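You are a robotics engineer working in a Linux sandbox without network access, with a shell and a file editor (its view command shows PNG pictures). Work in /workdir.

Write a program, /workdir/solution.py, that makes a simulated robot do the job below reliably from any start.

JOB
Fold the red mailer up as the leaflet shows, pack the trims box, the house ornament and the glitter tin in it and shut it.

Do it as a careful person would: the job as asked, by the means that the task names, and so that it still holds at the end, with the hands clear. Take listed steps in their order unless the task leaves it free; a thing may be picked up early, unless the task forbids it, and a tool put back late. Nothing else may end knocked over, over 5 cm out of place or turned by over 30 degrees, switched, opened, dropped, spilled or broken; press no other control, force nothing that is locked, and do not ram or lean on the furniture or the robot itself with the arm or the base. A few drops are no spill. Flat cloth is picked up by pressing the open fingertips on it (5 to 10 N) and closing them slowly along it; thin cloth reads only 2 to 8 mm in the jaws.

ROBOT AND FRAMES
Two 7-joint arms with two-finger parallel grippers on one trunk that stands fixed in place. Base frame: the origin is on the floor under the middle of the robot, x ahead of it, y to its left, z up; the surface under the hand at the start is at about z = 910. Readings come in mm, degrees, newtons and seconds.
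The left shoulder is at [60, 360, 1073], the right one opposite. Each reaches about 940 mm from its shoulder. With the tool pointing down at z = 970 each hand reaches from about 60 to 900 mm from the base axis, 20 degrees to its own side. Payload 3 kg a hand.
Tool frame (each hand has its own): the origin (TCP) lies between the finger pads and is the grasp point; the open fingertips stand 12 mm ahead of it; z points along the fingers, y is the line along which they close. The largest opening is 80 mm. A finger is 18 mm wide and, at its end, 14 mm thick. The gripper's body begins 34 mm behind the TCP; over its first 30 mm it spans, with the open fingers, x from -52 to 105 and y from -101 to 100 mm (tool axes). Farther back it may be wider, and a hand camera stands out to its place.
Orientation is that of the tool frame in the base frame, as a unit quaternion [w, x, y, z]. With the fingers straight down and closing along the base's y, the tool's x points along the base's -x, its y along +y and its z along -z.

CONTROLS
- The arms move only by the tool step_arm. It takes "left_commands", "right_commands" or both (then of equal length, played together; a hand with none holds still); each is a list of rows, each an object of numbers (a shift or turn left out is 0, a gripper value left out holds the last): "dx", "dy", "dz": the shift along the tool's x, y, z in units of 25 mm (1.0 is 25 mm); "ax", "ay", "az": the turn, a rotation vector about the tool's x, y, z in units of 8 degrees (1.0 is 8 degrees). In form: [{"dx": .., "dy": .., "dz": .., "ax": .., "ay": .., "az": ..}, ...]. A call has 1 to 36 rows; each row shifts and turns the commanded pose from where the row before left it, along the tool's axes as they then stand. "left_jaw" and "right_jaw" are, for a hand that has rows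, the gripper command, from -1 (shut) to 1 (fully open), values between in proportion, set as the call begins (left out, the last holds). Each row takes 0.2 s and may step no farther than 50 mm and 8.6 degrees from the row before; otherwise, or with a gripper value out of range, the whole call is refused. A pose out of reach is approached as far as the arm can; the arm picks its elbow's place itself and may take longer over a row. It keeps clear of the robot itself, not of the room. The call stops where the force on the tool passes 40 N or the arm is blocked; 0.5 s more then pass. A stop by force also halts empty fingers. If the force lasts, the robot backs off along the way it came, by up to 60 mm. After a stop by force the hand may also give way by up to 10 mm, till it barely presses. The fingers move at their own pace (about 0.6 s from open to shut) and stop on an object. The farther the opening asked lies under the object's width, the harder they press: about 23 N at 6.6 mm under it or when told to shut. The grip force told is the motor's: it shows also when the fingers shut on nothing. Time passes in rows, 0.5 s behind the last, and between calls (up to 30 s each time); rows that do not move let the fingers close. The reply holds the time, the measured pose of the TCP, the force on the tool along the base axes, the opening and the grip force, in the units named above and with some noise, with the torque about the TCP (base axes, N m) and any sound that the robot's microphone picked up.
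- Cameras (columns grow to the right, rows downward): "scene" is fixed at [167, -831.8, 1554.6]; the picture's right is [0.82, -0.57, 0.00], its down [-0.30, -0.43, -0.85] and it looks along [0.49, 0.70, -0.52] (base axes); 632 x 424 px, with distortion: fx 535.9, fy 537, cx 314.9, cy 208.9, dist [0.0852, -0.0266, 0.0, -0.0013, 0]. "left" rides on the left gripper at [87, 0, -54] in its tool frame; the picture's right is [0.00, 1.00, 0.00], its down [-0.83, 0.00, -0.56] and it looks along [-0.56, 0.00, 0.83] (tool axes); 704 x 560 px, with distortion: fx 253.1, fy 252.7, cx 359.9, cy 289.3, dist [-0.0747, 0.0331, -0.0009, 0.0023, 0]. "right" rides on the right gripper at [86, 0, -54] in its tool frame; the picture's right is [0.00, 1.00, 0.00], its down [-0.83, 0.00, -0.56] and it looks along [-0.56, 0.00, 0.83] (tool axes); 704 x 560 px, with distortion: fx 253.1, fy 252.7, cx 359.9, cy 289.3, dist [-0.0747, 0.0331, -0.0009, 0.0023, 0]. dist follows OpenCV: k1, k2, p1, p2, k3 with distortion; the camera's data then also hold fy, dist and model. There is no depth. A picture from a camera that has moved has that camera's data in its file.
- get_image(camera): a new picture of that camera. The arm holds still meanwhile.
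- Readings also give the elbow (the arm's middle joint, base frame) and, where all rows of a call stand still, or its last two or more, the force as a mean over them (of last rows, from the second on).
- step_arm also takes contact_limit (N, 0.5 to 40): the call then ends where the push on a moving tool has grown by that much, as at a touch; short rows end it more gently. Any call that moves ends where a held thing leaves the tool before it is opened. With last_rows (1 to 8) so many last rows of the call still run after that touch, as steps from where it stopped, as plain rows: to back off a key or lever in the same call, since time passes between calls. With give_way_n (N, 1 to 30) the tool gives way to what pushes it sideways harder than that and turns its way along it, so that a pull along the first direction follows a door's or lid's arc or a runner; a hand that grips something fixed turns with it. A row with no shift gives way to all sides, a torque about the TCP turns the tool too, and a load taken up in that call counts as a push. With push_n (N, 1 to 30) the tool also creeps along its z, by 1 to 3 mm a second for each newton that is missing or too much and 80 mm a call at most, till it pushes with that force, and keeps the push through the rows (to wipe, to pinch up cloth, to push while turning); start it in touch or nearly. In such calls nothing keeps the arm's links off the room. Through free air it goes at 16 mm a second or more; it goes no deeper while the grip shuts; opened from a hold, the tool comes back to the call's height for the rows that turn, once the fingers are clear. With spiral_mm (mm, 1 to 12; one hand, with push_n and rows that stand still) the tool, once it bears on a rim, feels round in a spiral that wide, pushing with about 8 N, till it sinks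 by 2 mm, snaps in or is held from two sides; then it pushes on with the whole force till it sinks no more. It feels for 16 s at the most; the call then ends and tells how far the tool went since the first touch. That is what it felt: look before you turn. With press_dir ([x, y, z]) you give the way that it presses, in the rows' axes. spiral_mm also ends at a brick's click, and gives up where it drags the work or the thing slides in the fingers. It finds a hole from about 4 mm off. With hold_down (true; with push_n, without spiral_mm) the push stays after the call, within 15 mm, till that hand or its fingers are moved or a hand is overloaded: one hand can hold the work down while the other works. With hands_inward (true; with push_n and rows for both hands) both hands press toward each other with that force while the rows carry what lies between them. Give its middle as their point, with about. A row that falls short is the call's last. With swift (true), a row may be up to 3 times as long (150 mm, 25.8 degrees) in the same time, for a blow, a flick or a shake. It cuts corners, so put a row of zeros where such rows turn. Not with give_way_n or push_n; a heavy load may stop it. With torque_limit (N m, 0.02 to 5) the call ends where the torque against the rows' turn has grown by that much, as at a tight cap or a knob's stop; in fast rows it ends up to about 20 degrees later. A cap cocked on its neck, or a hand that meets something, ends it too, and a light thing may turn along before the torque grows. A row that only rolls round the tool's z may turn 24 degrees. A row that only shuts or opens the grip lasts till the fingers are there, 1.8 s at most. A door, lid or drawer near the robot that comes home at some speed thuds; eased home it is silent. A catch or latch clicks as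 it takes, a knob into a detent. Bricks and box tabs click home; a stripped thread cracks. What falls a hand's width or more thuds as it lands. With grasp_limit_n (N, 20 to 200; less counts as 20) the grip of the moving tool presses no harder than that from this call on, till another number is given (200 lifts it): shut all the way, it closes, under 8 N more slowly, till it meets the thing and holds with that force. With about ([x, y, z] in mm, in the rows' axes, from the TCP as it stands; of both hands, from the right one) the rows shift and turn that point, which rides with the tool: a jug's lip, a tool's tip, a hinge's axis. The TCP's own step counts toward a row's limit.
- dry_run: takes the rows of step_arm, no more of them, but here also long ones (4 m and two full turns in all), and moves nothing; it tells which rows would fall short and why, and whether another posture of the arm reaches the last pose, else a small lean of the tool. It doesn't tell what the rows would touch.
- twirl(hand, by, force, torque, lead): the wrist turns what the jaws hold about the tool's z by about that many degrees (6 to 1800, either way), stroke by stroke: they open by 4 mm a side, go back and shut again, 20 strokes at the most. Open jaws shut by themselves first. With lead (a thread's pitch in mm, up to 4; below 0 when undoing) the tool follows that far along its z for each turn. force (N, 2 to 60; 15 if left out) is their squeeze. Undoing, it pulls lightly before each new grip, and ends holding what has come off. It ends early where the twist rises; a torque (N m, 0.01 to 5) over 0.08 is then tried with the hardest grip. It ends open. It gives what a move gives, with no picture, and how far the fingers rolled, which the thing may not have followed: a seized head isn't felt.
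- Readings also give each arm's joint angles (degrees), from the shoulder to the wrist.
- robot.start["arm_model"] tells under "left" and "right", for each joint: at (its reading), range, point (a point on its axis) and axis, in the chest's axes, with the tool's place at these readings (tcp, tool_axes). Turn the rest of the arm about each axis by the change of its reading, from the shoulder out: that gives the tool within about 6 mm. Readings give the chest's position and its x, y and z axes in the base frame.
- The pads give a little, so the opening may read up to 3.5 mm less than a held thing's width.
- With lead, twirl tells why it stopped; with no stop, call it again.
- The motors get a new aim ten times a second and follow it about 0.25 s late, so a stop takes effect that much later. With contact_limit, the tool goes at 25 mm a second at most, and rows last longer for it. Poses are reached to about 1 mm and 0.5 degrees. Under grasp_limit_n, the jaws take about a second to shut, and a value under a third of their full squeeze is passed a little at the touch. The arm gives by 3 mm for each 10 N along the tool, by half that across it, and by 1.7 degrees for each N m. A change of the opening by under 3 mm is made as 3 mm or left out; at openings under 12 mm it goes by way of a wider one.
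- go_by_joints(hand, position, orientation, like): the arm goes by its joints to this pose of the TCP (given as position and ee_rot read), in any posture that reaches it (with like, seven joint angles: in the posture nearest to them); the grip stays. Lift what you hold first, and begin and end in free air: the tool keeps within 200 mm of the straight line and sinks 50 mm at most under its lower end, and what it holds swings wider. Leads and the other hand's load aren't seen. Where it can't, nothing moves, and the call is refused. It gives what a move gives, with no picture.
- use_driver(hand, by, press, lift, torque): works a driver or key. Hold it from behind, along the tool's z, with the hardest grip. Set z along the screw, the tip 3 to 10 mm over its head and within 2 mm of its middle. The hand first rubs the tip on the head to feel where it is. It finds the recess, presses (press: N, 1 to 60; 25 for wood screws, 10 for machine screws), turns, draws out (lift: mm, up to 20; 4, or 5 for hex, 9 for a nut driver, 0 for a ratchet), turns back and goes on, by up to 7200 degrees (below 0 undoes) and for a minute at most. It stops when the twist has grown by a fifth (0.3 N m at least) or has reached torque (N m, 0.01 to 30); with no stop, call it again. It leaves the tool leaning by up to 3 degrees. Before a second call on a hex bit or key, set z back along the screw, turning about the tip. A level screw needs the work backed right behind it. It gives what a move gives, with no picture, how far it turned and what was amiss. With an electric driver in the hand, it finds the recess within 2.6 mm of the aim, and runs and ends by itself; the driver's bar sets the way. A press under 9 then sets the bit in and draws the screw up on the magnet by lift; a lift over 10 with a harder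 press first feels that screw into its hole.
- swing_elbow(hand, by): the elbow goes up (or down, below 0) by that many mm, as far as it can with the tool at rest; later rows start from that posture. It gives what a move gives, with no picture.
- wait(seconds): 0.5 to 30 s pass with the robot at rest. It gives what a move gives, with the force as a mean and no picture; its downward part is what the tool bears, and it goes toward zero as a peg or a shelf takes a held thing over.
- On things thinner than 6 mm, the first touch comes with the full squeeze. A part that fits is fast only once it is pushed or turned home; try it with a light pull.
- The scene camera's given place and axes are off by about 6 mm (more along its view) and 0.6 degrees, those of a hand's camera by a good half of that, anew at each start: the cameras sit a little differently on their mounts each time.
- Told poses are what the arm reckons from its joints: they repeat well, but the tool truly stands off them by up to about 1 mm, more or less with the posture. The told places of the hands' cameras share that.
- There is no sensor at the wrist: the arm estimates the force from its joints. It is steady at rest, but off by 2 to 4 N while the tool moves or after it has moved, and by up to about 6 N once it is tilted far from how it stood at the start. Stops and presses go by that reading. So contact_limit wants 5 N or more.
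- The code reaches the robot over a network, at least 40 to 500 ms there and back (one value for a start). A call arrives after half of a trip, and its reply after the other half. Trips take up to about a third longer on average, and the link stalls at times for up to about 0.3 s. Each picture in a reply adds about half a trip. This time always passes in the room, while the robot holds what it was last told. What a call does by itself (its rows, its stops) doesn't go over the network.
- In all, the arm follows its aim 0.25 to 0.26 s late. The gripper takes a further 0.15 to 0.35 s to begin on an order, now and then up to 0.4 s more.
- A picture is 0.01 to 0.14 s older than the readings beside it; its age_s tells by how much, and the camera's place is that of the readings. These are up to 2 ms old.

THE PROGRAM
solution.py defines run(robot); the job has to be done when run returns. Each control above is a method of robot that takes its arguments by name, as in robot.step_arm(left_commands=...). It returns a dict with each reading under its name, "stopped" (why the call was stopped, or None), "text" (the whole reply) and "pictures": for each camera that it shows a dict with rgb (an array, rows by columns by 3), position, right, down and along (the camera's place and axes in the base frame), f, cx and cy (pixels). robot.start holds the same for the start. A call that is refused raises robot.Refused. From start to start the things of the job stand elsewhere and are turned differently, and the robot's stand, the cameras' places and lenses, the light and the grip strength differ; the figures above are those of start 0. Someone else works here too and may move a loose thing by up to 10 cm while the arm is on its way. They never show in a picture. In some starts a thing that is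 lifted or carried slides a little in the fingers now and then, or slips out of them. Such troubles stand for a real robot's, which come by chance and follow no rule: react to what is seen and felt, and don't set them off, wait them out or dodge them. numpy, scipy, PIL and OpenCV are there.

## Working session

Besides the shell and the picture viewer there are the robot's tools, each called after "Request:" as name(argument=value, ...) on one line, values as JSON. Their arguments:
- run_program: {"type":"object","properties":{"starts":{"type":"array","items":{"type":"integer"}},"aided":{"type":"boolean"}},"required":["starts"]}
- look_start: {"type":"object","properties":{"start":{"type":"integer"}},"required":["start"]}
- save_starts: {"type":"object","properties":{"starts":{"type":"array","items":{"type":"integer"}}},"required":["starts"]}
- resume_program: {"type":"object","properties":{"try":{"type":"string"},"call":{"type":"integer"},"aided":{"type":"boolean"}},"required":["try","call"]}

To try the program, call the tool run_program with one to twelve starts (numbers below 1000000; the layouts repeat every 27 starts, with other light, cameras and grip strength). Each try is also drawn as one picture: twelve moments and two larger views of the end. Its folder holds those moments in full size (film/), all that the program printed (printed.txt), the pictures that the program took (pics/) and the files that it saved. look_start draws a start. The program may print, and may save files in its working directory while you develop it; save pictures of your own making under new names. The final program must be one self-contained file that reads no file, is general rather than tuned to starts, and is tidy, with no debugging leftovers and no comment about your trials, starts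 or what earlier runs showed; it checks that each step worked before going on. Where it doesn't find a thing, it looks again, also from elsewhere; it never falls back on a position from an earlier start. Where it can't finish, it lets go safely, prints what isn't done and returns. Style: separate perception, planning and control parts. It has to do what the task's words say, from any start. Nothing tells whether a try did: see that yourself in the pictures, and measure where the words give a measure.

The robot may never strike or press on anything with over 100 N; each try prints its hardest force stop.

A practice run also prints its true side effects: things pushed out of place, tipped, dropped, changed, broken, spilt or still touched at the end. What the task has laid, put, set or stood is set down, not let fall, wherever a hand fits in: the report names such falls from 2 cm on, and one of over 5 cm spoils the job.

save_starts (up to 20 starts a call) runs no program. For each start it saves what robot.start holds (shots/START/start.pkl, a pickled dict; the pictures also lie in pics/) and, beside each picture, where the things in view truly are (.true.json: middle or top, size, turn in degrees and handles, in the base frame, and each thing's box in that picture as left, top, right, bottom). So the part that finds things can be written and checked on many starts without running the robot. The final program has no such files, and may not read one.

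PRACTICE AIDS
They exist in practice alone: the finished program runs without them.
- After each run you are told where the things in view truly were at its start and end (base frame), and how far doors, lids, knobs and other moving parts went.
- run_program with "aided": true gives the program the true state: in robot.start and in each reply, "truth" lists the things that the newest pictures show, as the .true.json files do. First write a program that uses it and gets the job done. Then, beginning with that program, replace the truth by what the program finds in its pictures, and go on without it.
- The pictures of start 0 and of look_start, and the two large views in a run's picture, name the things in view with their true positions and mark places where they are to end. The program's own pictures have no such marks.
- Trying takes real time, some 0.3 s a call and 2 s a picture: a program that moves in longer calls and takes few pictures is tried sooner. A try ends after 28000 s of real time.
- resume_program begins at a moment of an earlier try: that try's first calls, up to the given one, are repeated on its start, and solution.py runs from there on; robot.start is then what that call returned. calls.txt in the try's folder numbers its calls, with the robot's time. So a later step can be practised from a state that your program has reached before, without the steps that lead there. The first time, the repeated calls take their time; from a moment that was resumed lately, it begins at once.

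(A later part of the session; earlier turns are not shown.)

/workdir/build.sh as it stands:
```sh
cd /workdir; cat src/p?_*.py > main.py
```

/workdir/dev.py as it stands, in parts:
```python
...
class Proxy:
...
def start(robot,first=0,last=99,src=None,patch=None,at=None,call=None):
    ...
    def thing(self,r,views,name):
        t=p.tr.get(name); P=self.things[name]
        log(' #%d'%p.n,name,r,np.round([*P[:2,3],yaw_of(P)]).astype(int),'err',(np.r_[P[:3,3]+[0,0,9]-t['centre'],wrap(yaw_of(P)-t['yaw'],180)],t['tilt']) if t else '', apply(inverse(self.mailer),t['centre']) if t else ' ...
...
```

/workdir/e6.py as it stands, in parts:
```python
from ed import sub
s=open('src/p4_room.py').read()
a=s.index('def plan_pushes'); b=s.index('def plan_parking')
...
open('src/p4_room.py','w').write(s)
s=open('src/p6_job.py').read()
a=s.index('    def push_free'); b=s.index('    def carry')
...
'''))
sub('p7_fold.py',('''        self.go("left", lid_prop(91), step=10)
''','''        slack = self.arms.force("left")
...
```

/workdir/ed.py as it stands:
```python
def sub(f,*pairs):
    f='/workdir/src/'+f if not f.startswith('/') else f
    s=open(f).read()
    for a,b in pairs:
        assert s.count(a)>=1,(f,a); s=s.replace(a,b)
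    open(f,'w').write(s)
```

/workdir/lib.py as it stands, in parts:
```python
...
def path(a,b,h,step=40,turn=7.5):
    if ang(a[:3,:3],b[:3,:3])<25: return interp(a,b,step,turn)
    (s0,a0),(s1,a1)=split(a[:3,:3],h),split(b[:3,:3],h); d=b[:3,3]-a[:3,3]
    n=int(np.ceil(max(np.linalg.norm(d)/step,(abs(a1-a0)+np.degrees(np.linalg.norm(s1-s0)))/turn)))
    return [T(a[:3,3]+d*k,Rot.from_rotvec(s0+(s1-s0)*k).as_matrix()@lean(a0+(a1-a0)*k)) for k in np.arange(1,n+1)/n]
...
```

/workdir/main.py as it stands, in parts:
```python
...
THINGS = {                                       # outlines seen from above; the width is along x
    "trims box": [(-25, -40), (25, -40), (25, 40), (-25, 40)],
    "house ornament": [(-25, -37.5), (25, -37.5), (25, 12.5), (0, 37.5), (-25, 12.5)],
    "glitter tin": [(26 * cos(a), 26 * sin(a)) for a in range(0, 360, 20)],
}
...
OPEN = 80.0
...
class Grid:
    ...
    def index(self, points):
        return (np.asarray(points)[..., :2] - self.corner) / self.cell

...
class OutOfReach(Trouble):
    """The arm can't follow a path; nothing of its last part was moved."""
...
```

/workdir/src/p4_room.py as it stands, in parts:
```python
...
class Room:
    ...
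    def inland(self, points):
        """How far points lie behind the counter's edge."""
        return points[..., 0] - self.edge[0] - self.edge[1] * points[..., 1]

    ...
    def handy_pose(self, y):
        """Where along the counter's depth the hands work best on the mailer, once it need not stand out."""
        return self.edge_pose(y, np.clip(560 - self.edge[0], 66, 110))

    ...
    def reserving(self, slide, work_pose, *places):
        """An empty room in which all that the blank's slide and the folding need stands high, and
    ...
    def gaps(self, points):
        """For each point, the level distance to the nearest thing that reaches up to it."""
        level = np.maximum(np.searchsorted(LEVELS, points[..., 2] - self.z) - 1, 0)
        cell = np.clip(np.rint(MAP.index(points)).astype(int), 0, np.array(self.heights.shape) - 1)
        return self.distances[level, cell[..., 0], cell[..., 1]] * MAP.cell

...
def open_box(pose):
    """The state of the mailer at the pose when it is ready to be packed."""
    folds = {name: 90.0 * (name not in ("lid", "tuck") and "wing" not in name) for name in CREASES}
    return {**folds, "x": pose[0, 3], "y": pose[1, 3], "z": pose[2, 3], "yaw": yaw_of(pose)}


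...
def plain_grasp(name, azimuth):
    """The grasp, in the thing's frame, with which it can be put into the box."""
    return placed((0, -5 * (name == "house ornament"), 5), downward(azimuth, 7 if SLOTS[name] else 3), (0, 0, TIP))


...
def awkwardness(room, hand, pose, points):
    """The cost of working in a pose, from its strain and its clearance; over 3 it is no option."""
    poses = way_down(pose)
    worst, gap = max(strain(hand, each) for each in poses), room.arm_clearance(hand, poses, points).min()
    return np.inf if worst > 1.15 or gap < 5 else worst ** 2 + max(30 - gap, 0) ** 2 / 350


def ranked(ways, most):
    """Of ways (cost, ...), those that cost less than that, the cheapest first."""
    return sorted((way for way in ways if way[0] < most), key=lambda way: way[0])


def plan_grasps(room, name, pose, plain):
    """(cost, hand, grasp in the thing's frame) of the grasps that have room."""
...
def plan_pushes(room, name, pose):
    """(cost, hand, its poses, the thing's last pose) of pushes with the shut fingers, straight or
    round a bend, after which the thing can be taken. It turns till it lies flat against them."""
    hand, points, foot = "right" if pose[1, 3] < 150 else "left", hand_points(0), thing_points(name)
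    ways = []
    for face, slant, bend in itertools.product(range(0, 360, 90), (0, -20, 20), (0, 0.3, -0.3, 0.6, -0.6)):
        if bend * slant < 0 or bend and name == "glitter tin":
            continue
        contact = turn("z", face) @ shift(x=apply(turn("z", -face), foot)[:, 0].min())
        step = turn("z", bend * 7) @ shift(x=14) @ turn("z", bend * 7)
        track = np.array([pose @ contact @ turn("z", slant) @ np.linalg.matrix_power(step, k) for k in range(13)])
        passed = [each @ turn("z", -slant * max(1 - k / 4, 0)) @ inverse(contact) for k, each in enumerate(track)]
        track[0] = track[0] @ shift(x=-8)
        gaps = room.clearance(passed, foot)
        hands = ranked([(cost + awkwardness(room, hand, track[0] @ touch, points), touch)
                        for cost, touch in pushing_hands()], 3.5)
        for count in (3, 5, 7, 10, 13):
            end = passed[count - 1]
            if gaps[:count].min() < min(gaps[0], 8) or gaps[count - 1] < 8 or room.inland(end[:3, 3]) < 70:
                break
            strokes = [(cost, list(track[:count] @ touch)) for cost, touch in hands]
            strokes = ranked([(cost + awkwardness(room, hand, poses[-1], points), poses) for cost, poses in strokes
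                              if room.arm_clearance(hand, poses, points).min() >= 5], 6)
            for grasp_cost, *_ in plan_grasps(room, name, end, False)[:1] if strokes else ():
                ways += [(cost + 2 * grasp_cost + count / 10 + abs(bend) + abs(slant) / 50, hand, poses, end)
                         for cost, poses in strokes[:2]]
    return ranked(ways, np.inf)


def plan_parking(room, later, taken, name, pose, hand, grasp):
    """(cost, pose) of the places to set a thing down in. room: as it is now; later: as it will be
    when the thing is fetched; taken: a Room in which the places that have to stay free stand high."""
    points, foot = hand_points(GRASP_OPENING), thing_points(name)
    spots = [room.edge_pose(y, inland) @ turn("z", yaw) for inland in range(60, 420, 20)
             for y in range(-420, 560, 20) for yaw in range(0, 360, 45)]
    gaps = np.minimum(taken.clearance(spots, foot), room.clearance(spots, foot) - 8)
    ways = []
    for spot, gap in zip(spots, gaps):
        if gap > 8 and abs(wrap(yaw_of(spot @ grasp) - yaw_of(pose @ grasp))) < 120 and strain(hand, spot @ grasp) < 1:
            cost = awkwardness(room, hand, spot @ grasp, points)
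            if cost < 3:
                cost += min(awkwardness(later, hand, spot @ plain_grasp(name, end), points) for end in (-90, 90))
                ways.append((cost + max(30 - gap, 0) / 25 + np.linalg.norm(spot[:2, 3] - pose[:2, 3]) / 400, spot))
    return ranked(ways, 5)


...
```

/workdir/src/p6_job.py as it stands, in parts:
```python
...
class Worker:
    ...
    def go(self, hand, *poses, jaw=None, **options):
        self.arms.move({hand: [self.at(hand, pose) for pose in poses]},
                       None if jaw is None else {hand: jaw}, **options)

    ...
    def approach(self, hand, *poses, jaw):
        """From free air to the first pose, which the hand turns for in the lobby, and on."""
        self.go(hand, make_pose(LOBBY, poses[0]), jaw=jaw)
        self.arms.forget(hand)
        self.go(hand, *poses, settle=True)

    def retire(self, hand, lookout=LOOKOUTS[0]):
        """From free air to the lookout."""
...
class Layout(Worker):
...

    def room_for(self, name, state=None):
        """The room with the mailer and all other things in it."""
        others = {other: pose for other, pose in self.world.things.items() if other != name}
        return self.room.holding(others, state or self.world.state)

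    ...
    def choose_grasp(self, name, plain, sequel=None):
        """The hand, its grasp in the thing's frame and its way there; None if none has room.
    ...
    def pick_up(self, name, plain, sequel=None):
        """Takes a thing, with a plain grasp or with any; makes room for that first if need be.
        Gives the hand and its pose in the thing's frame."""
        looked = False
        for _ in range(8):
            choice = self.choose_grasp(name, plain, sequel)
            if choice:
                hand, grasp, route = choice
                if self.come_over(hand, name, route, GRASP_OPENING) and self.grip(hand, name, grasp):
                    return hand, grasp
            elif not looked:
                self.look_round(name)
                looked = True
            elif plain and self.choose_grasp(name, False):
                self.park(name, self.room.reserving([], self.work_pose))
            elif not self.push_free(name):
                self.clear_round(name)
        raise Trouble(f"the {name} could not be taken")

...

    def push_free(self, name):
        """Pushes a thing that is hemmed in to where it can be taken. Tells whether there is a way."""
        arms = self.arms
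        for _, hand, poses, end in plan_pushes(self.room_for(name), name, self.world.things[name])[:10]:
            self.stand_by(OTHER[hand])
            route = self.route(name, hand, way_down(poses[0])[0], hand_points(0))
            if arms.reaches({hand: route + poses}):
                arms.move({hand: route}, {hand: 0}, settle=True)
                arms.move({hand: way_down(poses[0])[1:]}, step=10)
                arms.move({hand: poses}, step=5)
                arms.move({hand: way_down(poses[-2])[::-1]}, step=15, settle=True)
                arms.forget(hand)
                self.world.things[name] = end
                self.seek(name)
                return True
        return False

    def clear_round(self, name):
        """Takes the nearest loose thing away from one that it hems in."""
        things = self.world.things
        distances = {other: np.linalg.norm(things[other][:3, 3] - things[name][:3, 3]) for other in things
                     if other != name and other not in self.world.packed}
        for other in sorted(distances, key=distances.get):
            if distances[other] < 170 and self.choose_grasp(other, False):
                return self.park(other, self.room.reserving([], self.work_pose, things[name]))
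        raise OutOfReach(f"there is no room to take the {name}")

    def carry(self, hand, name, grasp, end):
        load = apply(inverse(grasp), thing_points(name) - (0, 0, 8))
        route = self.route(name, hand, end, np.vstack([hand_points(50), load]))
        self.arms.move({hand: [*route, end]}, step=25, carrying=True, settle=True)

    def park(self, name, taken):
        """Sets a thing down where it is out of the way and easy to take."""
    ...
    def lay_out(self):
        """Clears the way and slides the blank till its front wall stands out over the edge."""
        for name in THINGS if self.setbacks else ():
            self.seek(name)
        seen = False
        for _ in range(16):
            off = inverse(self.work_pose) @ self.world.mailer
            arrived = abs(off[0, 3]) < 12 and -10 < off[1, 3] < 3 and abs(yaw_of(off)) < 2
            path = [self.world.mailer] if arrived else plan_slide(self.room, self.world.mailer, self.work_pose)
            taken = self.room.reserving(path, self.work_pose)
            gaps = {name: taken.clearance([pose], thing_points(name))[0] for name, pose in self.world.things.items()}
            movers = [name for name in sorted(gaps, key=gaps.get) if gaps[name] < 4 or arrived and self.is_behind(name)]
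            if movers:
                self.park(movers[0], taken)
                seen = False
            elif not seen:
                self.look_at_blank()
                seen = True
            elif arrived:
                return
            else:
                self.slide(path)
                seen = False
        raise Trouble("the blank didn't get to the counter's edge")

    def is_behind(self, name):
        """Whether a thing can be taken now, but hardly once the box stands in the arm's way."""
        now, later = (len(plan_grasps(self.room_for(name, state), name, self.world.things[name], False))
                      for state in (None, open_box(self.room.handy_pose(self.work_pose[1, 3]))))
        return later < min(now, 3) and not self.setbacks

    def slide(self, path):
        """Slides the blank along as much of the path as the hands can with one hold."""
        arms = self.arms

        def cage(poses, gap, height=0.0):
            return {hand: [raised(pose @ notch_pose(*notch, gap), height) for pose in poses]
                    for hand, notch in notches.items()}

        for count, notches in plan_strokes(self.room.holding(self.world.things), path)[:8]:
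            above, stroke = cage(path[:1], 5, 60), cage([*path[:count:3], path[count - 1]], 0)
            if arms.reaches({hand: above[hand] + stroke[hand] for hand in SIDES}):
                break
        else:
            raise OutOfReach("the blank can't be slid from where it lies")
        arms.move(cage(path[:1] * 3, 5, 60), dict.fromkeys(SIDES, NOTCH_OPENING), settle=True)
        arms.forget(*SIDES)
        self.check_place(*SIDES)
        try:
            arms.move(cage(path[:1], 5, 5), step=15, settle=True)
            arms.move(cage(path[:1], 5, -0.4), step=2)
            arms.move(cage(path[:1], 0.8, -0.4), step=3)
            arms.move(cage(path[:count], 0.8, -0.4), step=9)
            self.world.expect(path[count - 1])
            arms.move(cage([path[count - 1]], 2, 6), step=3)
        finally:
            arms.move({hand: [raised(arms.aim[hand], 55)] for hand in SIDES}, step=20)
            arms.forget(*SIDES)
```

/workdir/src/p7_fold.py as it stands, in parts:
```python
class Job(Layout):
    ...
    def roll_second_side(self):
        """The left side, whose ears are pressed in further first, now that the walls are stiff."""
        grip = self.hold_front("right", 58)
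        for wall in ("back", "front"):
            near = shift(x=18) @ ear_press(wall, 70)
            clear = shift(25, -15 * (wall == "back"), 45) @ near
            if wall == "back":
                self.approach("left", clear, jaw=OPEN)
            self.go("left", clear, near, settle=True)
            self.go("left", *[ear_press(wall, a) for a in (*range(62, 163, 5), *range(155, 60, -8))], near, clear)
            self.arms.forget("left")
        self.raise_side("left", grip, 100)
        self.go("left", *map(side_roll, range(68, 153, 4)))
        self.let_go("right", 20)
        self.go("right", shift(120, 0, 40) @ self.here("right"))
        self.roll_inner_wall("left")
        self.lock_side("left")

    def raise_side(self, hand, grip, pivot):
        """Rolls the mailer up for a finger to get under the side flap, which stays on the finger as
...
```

View /workdir/view/a.png

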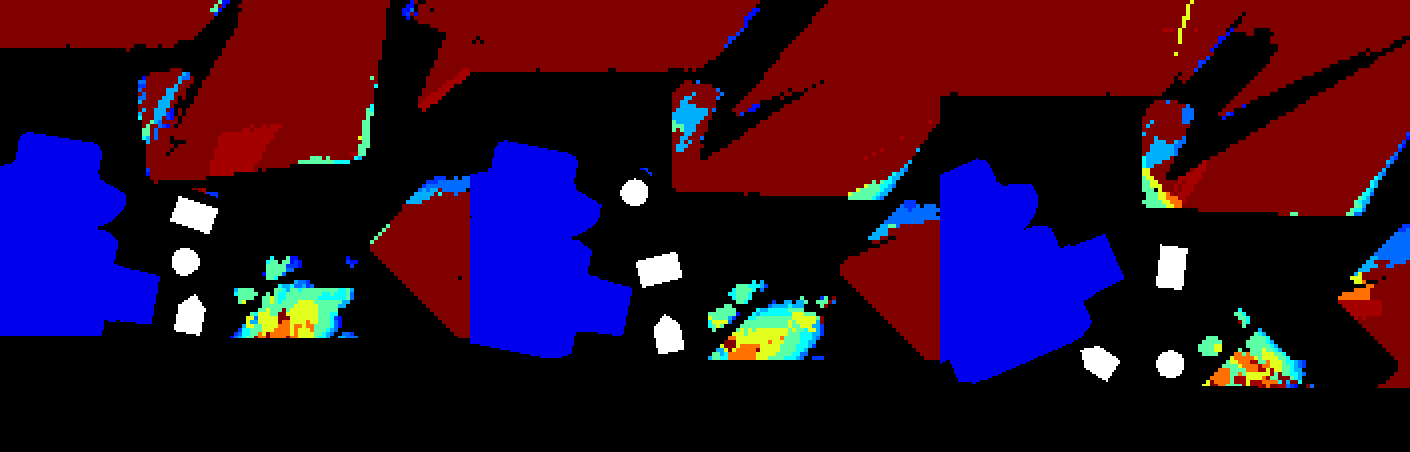

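```bash
cd /workdir && python - <<'E'
import ed
ed.sub('p6_job.py',
('''            elif not self.push_free(name):
                self.clear_round(name)
''','''            else:
                self.make_room(name)
'''),
('''    def push_free(self, name):
''','''    def make_room(self, name):
        """Takes away a neighbour that hems a thing in, or else pushes the thing."""
        things = self.world.things
        distances = {other: np.linalg.norm(things[other][:3, 3] - things[name][:3, 3]) for other in things
                     if other != name and other not in self.world.packed}
        neighbour = next((other for other in sorted(distances, key=distances.get)
                          if distances[other] < 170 and self.choose_grasp(other, False)), None)
        helps = neighbour and plan_grasps(self.room_for(name, None, neighbour), name, things[name], False)
        if not helps and self.push_free(name):
            return
        if not neighbour:
            raise OutOfReach(f"there is no room to take the {name}")
        self.park(neighbour, self.room.reserving([], self.work_pose, things[name]))

    def push_free(self, name):
'''),
('''    def room_for(self, name, state=None):
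        """The room with the mailer and all other things in it."""
        others = {other: pose for other, pose in self.world.things.items() if other != name}
''','''    def room_for(self, name, state=None, but=None):
        """The room with the mailer and the other things in it."""
        others = {other: pose for other, pose in self.world.things.items() if other not in (name, but)}
'''),
('''        seen = False
        for _ in range(16):''','''        seen, unsettled = False, set() if self.setbacks else set(THINGS)
        for _ in range(16):'''),
('''            movers = [name for name in sorted(gaps, key=gaps.get) if gaps[name] < 4 or arrived and self.is_behind(name)]
            if movers:
                self.park(movers[0], taken)
''','''            movers = [name for name in sorted(gaps, key=gaps.get)
                      if gaps[name] < 4 or arrived and name in unsettled and self.is_awkward(name)]
            if movers:
                self.park(movers[0], taken)
                unsettled.discard(movers[0])
'''))
s=open('src/p6_job.py').read()
a=s.index('    def clear_round'); b=s.index('    def carry'); s=s[:a]+s[b:]
a=s.index('    def is_behind'); b=s.index('    def slide')
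s=s[:a]+'''    def is_awkward(self, name):
        """Whether a thing will be hard to take once the box stands in the arm's way."""
        later = self.room_for(name, open_box(self.room.handy_pose(self.work_pose[1, 3])))
        return not ranked(plan_grasps(later, name, self.world.things[name], False), 2)

'''+s[b:]
open('src/p6_job.py','w').write(s)
ed.sub('p4_room.py',('''                cost += min(awkwardness(later, hand, spot @ plain_grasp(name, end), points) for end in (-90, 90))
''','''                cost += min(3 + room.inland(spot[:3, 3]) / 150,
                            *(awkwardness(later, hand, spot @ plain_grasp(name, end), points) for end in (-90, 90)))
'''),('    return ranked(ways, 5)\n','    return ranked(ways, np.inf)\n'))
ed.sub('p7_fold.py',('''            if wall == "back":
                self.approach("left", clear, jaw=OPEN)
            self.go("left", clear, near, settle=True)
''','''            self.retire("left")
            self.approach("left", clear, near, jaw=OPEN)
'''),('''        self.raise_side("left", grip, 100)
''','''        self.retire("left")
        self.raise_side("left", grip, 100)
'''))
E
bash build.sh; cat > solution.py <<'E'
import sys; sys.path.insert(0,'/workdir')
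import dev
def run(robot): dev.start(robot,7,11,src='105_start27')
E
grep "== 7" runs/105_start27/log.txt
```

```text
== 7 roll the left wall in call 353 t=592
```

Request:
resume_program(try="105_start27", call=353, aided=true)

```text
start 27: the program ran to its end; ended at 975 s after 218 calls; force stops 0; side effects: none; picture: runs/107_start27/film.png
truly, at the start (base frame, mm): red mailer middle [593.0, 109.0, 911.0], turned -66.0 degrees; trims box middle [669.0, -227.0, 919.0], turned 82.0 degrees; red mailer inside top [596.0, 111.0, 913.0], turned -66.0 degrees; house ornament middle [480.0, -78.0, 919.0], turned -33.0 degrees; glitter tin middle [473.0, -224.0, 919.0], turned 100.0 degrees; snowy tree middle [568.0, -360.0, 957.0], turned -90.0 degrees; blue window gable middle [481.0, -429.0, 975.0], turned -135.0 degrees; red door gable middle [452.0, -400.0, 975.0], turned -135.0 degrees; snowy tree middle [515.0, -307.0, 957.0], turned -90.0 degrees; window wall middle [422.0, -370.0, 949.0], turned -135.0 degrees; window wall middle [392.0, -340.0, 949.0], turned -135.0 degrees; wall holder middle [437.0, -385.0, 919.0], turned -135.0 degrees; red mailer left front ear middle [466.0, 183.0, 911.0], turned to -0.0 degrees (shut 90.0, open 0.0); red mailer front wall middle [512.0, 74.0, 911.0], turned to 0.0 degrees (shut 90.0, open 0.0); red mailer left outer wall middle [539.0, 230.0, 911.0], turned to -0.0 degrees (shut 90.0, open 0.0); leaflet middle [886.0, -391.0, 1043.0], turned -92.0 degrees
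truly, at the end (base frame, mm): red mailer middle [513.0, 68.0, 911.0], turned -91.0 degrees; trims box middle [520.0, 122.0, 922.0], turned 87.0 degrees; red mailer inside top [517.0, 68.0, 913.0], turned -91.0 degrees; house ornament middle [519.0, 14.0, 922.0], turned 90.0 degrees; glitter tin middle [514.0, 68.0, 922.0], turned -154.0 degrees; red mailer left lid wing middle [571.0, 179.0, 1032.0], turned to -0.8 degrees (shut 90.0, open 0.0); red mailer right lid wing middle [567.0, -45.0, 1032.0], turned to -1.0 degrees (shut 90.0, open 0.0); red mailer left wall top middle [515.0, 163.0, 980.0], turned to 89.2 degrees (shut 90.0, open 0.0); red mailer right wall top middle [511.0, -27.0, 980.0], turned to 89.1 degrees (shut 90.0, open 0.0); red mailer left front ear middle [485.0, 164.0, 944.0], turned to 89.5 degrees (shut 90.0, open 0.0); red mailer tuck flap middle [568.0, 67.0, 1115.0], turned to 1.3 degrees (shut 90.0, open 0.0); red mailer left outer wall middle [515.0, 167.0, 946.0], turned to 89.6 degrees (shut 90.0, open 0.0); red mailer right outer wall middle [511.0, -30.0, 946.0], turned to 89.6 degrees (shut 90.0, open 0.0); red mailer left inner wall middle [515.0, 160.0, 946.0], turned to 90.2 degrees (shut 90.0, open 0.0); red mailer right inner wall middle [512.0, -23.0, 946.0], turned to 90.3 degrees (shut 90.0, open 0.0); red mailer left back ear middle [546.0, 163.0, 944.0], turned to 89.5 degrees (shut 90.0, open 0.0)
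truly, parts that move: red mailer left front ear turns from 90 (shut) to 0 (open) degrees: -0 at the start, -27.9 to 124.2 on the way, 89.5 at the end; red mailer front wall turns from 90 (shut) to 0 (open) degrees: 0 at the start, 0 to 147.3 on the way, 89.3 at the end; red mailer left outer wall turns from 90 (shut) to 0 (open) degrees: -0 at the start, -0 to 90.4 on the way, 89.6 at the end; red mailer right outer wall turns from 90 (shut) to 0 (open) degrees: -0 at the start, -2.3 to 90.4 on the way, 89.6 at the end; red mailer left back ear turns from 90 (shut) to 0 (open) degrees: 0 at the start, -27.5 to 133.1 on the way, 89.5 at the end; red mailer right wall top turns from 90 (shut) to 0 (open) degrees: 0 at the start, -0.7 to 98.8 on the way, 89.1 at the end; red mailer right front ear turns from 90 (shut) to 0 (open) degrees: -0 at the start, -27.9 to 128.3 on the way, 89.5 at the end; red mailer right inner wall turns from 90 (shut) to 0 (open) degrees: 0 at the start, 0 to 112.5 on the way, 90.3 at the end
Trying to pack the glitter tin: the thing left the fingers.
```

```bash
cd /workdir && head -24 runs/107_start27/log.txt | cut -c1-210; grep -aE "^== |DRY" runs/107_start27/log.txt | cut -c1-250
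```

```text
== 7 roll the left wall in call 353 t=593
  .#355 t=597 hold_front>approach:1555 r p[ 422 -169 1095] F[1 0 1] w35.6 g0 lfe=67 | [ 48 -28 -18 142 -11  63 -52]
  .#357 t=599 hold_front>approach:1557 r p[ 457   12 1016] F[ 1 -1  2] w35.6 g0 lfe=67 | [ 54   2 -11 125  -2  51 -44]
 #358 check hold_front>check_place:1587 0.87 [-0.4  0.5 -0.4]
  .#360 t=602 roll_second_side>hold_front:1602 r p[457  11 946] F[ 1 -1  4] w35.6 g0 lfe=67 | [ 53   8 -10 129   0  41 -45]
  .#361 t=604 hold_front>shut_on_card:1594 r p[456  11 946] F[1 0 1] w2.6 g32 lfe=67 | [ 53   8 -10 129   0  42 -45]
  .#363 t=607 roll_second_side>approach:1555 l p[ 436  311 1095] F[-1  1 -3] w80.0 g0 lfe=67 | [ -1 -49  11 170  36  25 -24]
  .#365 t=609 roll_second_side>approach:1557 l p[541 248 959] F[-1  0 -1] w80.0 g0 lbe=68 lfe=67 | [  39    1  -16  139  123   -4 -106]
  .#367 t=618 roll_side>roll_second_side:2071 l p[ 526  272 1002] F[-2  0 -1] w80.0 g0 lbe=79 | [ 31 -12 -11 157  55  -4 -41]
  .#369 t=622 roll_second_side>retire:1564 l p[ 408  230 1145] F[0 0 0] w80.0 g0 lfe=67 | [ 14 -52   1 162  27  42 -47]
  .#371 t=625 roll_second_side>approach:1555 l p[ 434  310 1094] F[ 2  0 -1] w80.0 g0 lfe=67 | [ -3 -29   3 144  18  70  -8]
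  .#373 t=627 roll_second_side>approach:1557 l p[500 248 955] F[ 0  0 -1] w80.0 g0 lfe=67 lbe=79 | [  2  -5   9 143  23  45  -8]
  .#375 t=636 roll_side>roll_second_side:2071 l p[499 275 999] F[ 0  0 -2] w80.0 g0 lfe=79 | [  0 -11   6 142  21  52  -8]
  .#377 t=640 roll_second_side>retire:1564 l p[ 407  231 1144] F[ 1 -1 -2] w80.0 g0 lfe=79 | [ 14 -52   1 162  27  42 -47]
  .#379 t=643 roll_second_side>raise_side:2086 l p[ 433  310 1095] F[ 0 -2 -1] w50.0 g0 lfe=79 | [ 10 -28 -21 148  40  73 -26]
  .#381 t=645 roll_second_side>raise_side:2087 l p[ 519  340 1037] F[ 1 -1  0] w50.0 g0  | [ 12  -5 -26 134  46  73 -38]
  .#383 MOVED red mailer [513  68 912 -92] -> [513  57 955 -92  25] since 381
  .#383 t=648 roll_second_side>raise_side:2088 r p[456  -8 961] F[ 1 -1 -1] w2.6 g33  | [ 47   1  -6 140  43  25 -84]
  .#384 t=650 roll_second_side>raise_side:2089 l p[ 519  304 1003] F[ 0  1 -1] w50.0 g0  | [ 15  -3 -23 137  51  67 -40]
  .#386 MOVED red mailer [513  57 955 -92] -> [513  69 912 -92   0] since 384
  .#386 t=654 roll_second_side>raise_side:2090 r p[455  12 946] F[ 2 -3  1] w2.6 g34 l p[ 518  257 1006] F[0 1 1] w49.8 g0 liw=7 lwt=7 low=59 lfe=85 | [ 52   8  -8 129  -1  42 -44] [ 18  -7 -18 140  47  57 -30]
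  .#388 t=659 roll_side>roll_second_side:2075 l p[508 166 998] F[2 1 2] w50.0 g0 lwt=53 liw=12 | [ 26 -11  -3 149  52  23 -27]
  .#389 t=661 roll_second_side>let_go:1607 r p[456  12 946] F[2 0 1] w19.6 g0 lwt=53 liw=11 | [ 52   8  -8 129  -1  42 -44]
  .#390 t=662 roll_second_side>let_go:1608 r p[ 453   13 1006] F[ 2  0 -1] w19.6 g0 lwt=55 liw=10 | [ 51   2  -8 126  -2  50 -44]
== 7 roll the left wall in call 353 t=593
== 8 pack the trims box call 416 t=703
== 9 pack the house ornament call 472 t=798
== 10 pack the glitter tin call 503 t=855
  #506 DRY reaches>_in_reach:1512 right hand would fall short: row 8, 9, 10, 11, 12, 13, 14, 15, 16 (row 8: the arm would meet the other arm; short by 0.0 mm and 15.0 degrees; another posture of the arm reaches the last pose)
  #508 DRY reaches>_in_reach:1512 right hand would fall short: row 6, 7, 8, 9, 10, 11, 12, 13, 14, 15, 16 (row 6: the arm would meet the other arm; short by 3.0 mm and 21.0 degrees; another posture of the arm reaches the last pose)
  #510 DRY reaches>_in_reach:1512 right hand would fall short: row 7, 8, 9, 10, 11, 12 (row 7: the arm would meet the other arm; short by 0.0 mm and 10.0 degrees; another posture of the arm reaches the last pose)
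== TROUBLE #527 the thing left the fingers
  #541 DRY reaches>_in_reach:1512 right hand would fall short: row 8, 9, 10, 11, 12, 13, 14, 15, 16 (row 8: the arm would meet the other arm; short by 0.0 mm and 19.0 degrees; another posture of the arm reaches the last pose)
== END call 571 t=974
```

```bash
cd /workdir && ls && wc -l src/*.py && cat build.sh && cat wrapper_solution.py && cat tr.sh last.sh
```

```text
__pycache__
build.sh
dev.py
dv.py
e1.py
e2.py
e3.py
e4.py
e5.py
e6.py
ed.py
geo.py
kin.py
kin2.py
last.sh
lay.py
lib.py
main.py
mock.py
mock2.py
mont.py
o1.txt
o2.txt
pics
rm.py
runs
s2.pkl
seq.py
shots
solution.py
src
src_bak1
src_bak2
src_bak3
src_bak4
start0
t1.py
t10.py
t11.py
t12.py
t13.py
t14.py
t15.py
t16.py
t17.py
t18.py
t19.py
t2.py
t20.py
t21.py
t22.py
t23.py
t24.py
t3.py
t4.py
t5.py
t6.py
t7.py
t8.py
t9.py
tr.sh
view
vw.py
wrapper_solution.py
   222 src/p1_model.py
   283 src/p2_see.py
   197 src/p3_things.py
   104 src/p3_world.py
   182 src/p4_poses.py
   319 src/p4_room.py
   212 src/p5_control.py
   367 src/p6_job.py
   357 src/p7_fold.py
    22 src/p8_run.py
  2265 total
cd /workdir; cat src/p?_*.py > main.py
import sys; sys.path.insert(0,'/workdir')
import dev
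def run(robot): dev.start(robot)
# bash tr.sh RUN [before] : the moves before each trouble
for d in /workdir/runs/$1*; do echo "-- $(basename $d) $(tail -1 $d/log.txt | cut -c1-60)"; grep -aE -B${2:-4} "${3:-TROUBLE|Traceback}" $d/log.txt | sed -E 's/ \| \[.*//' | cut -c1-${W:-170}; done
# bash last.sh RUN [tail] [pattern]: the log without single moves
for d in /workdir/runs/$1*; do echo "-- $(basename $d) $(grep -a '^Trying' $d/printed.txt | cut -c1-150 | tr '\n' ' ')"; grep -v '^  \.#' $d/log.txt | grep -E "${3:-.}" | tail -n ${2:-200} | cut -c1-${W:-190}; done
```

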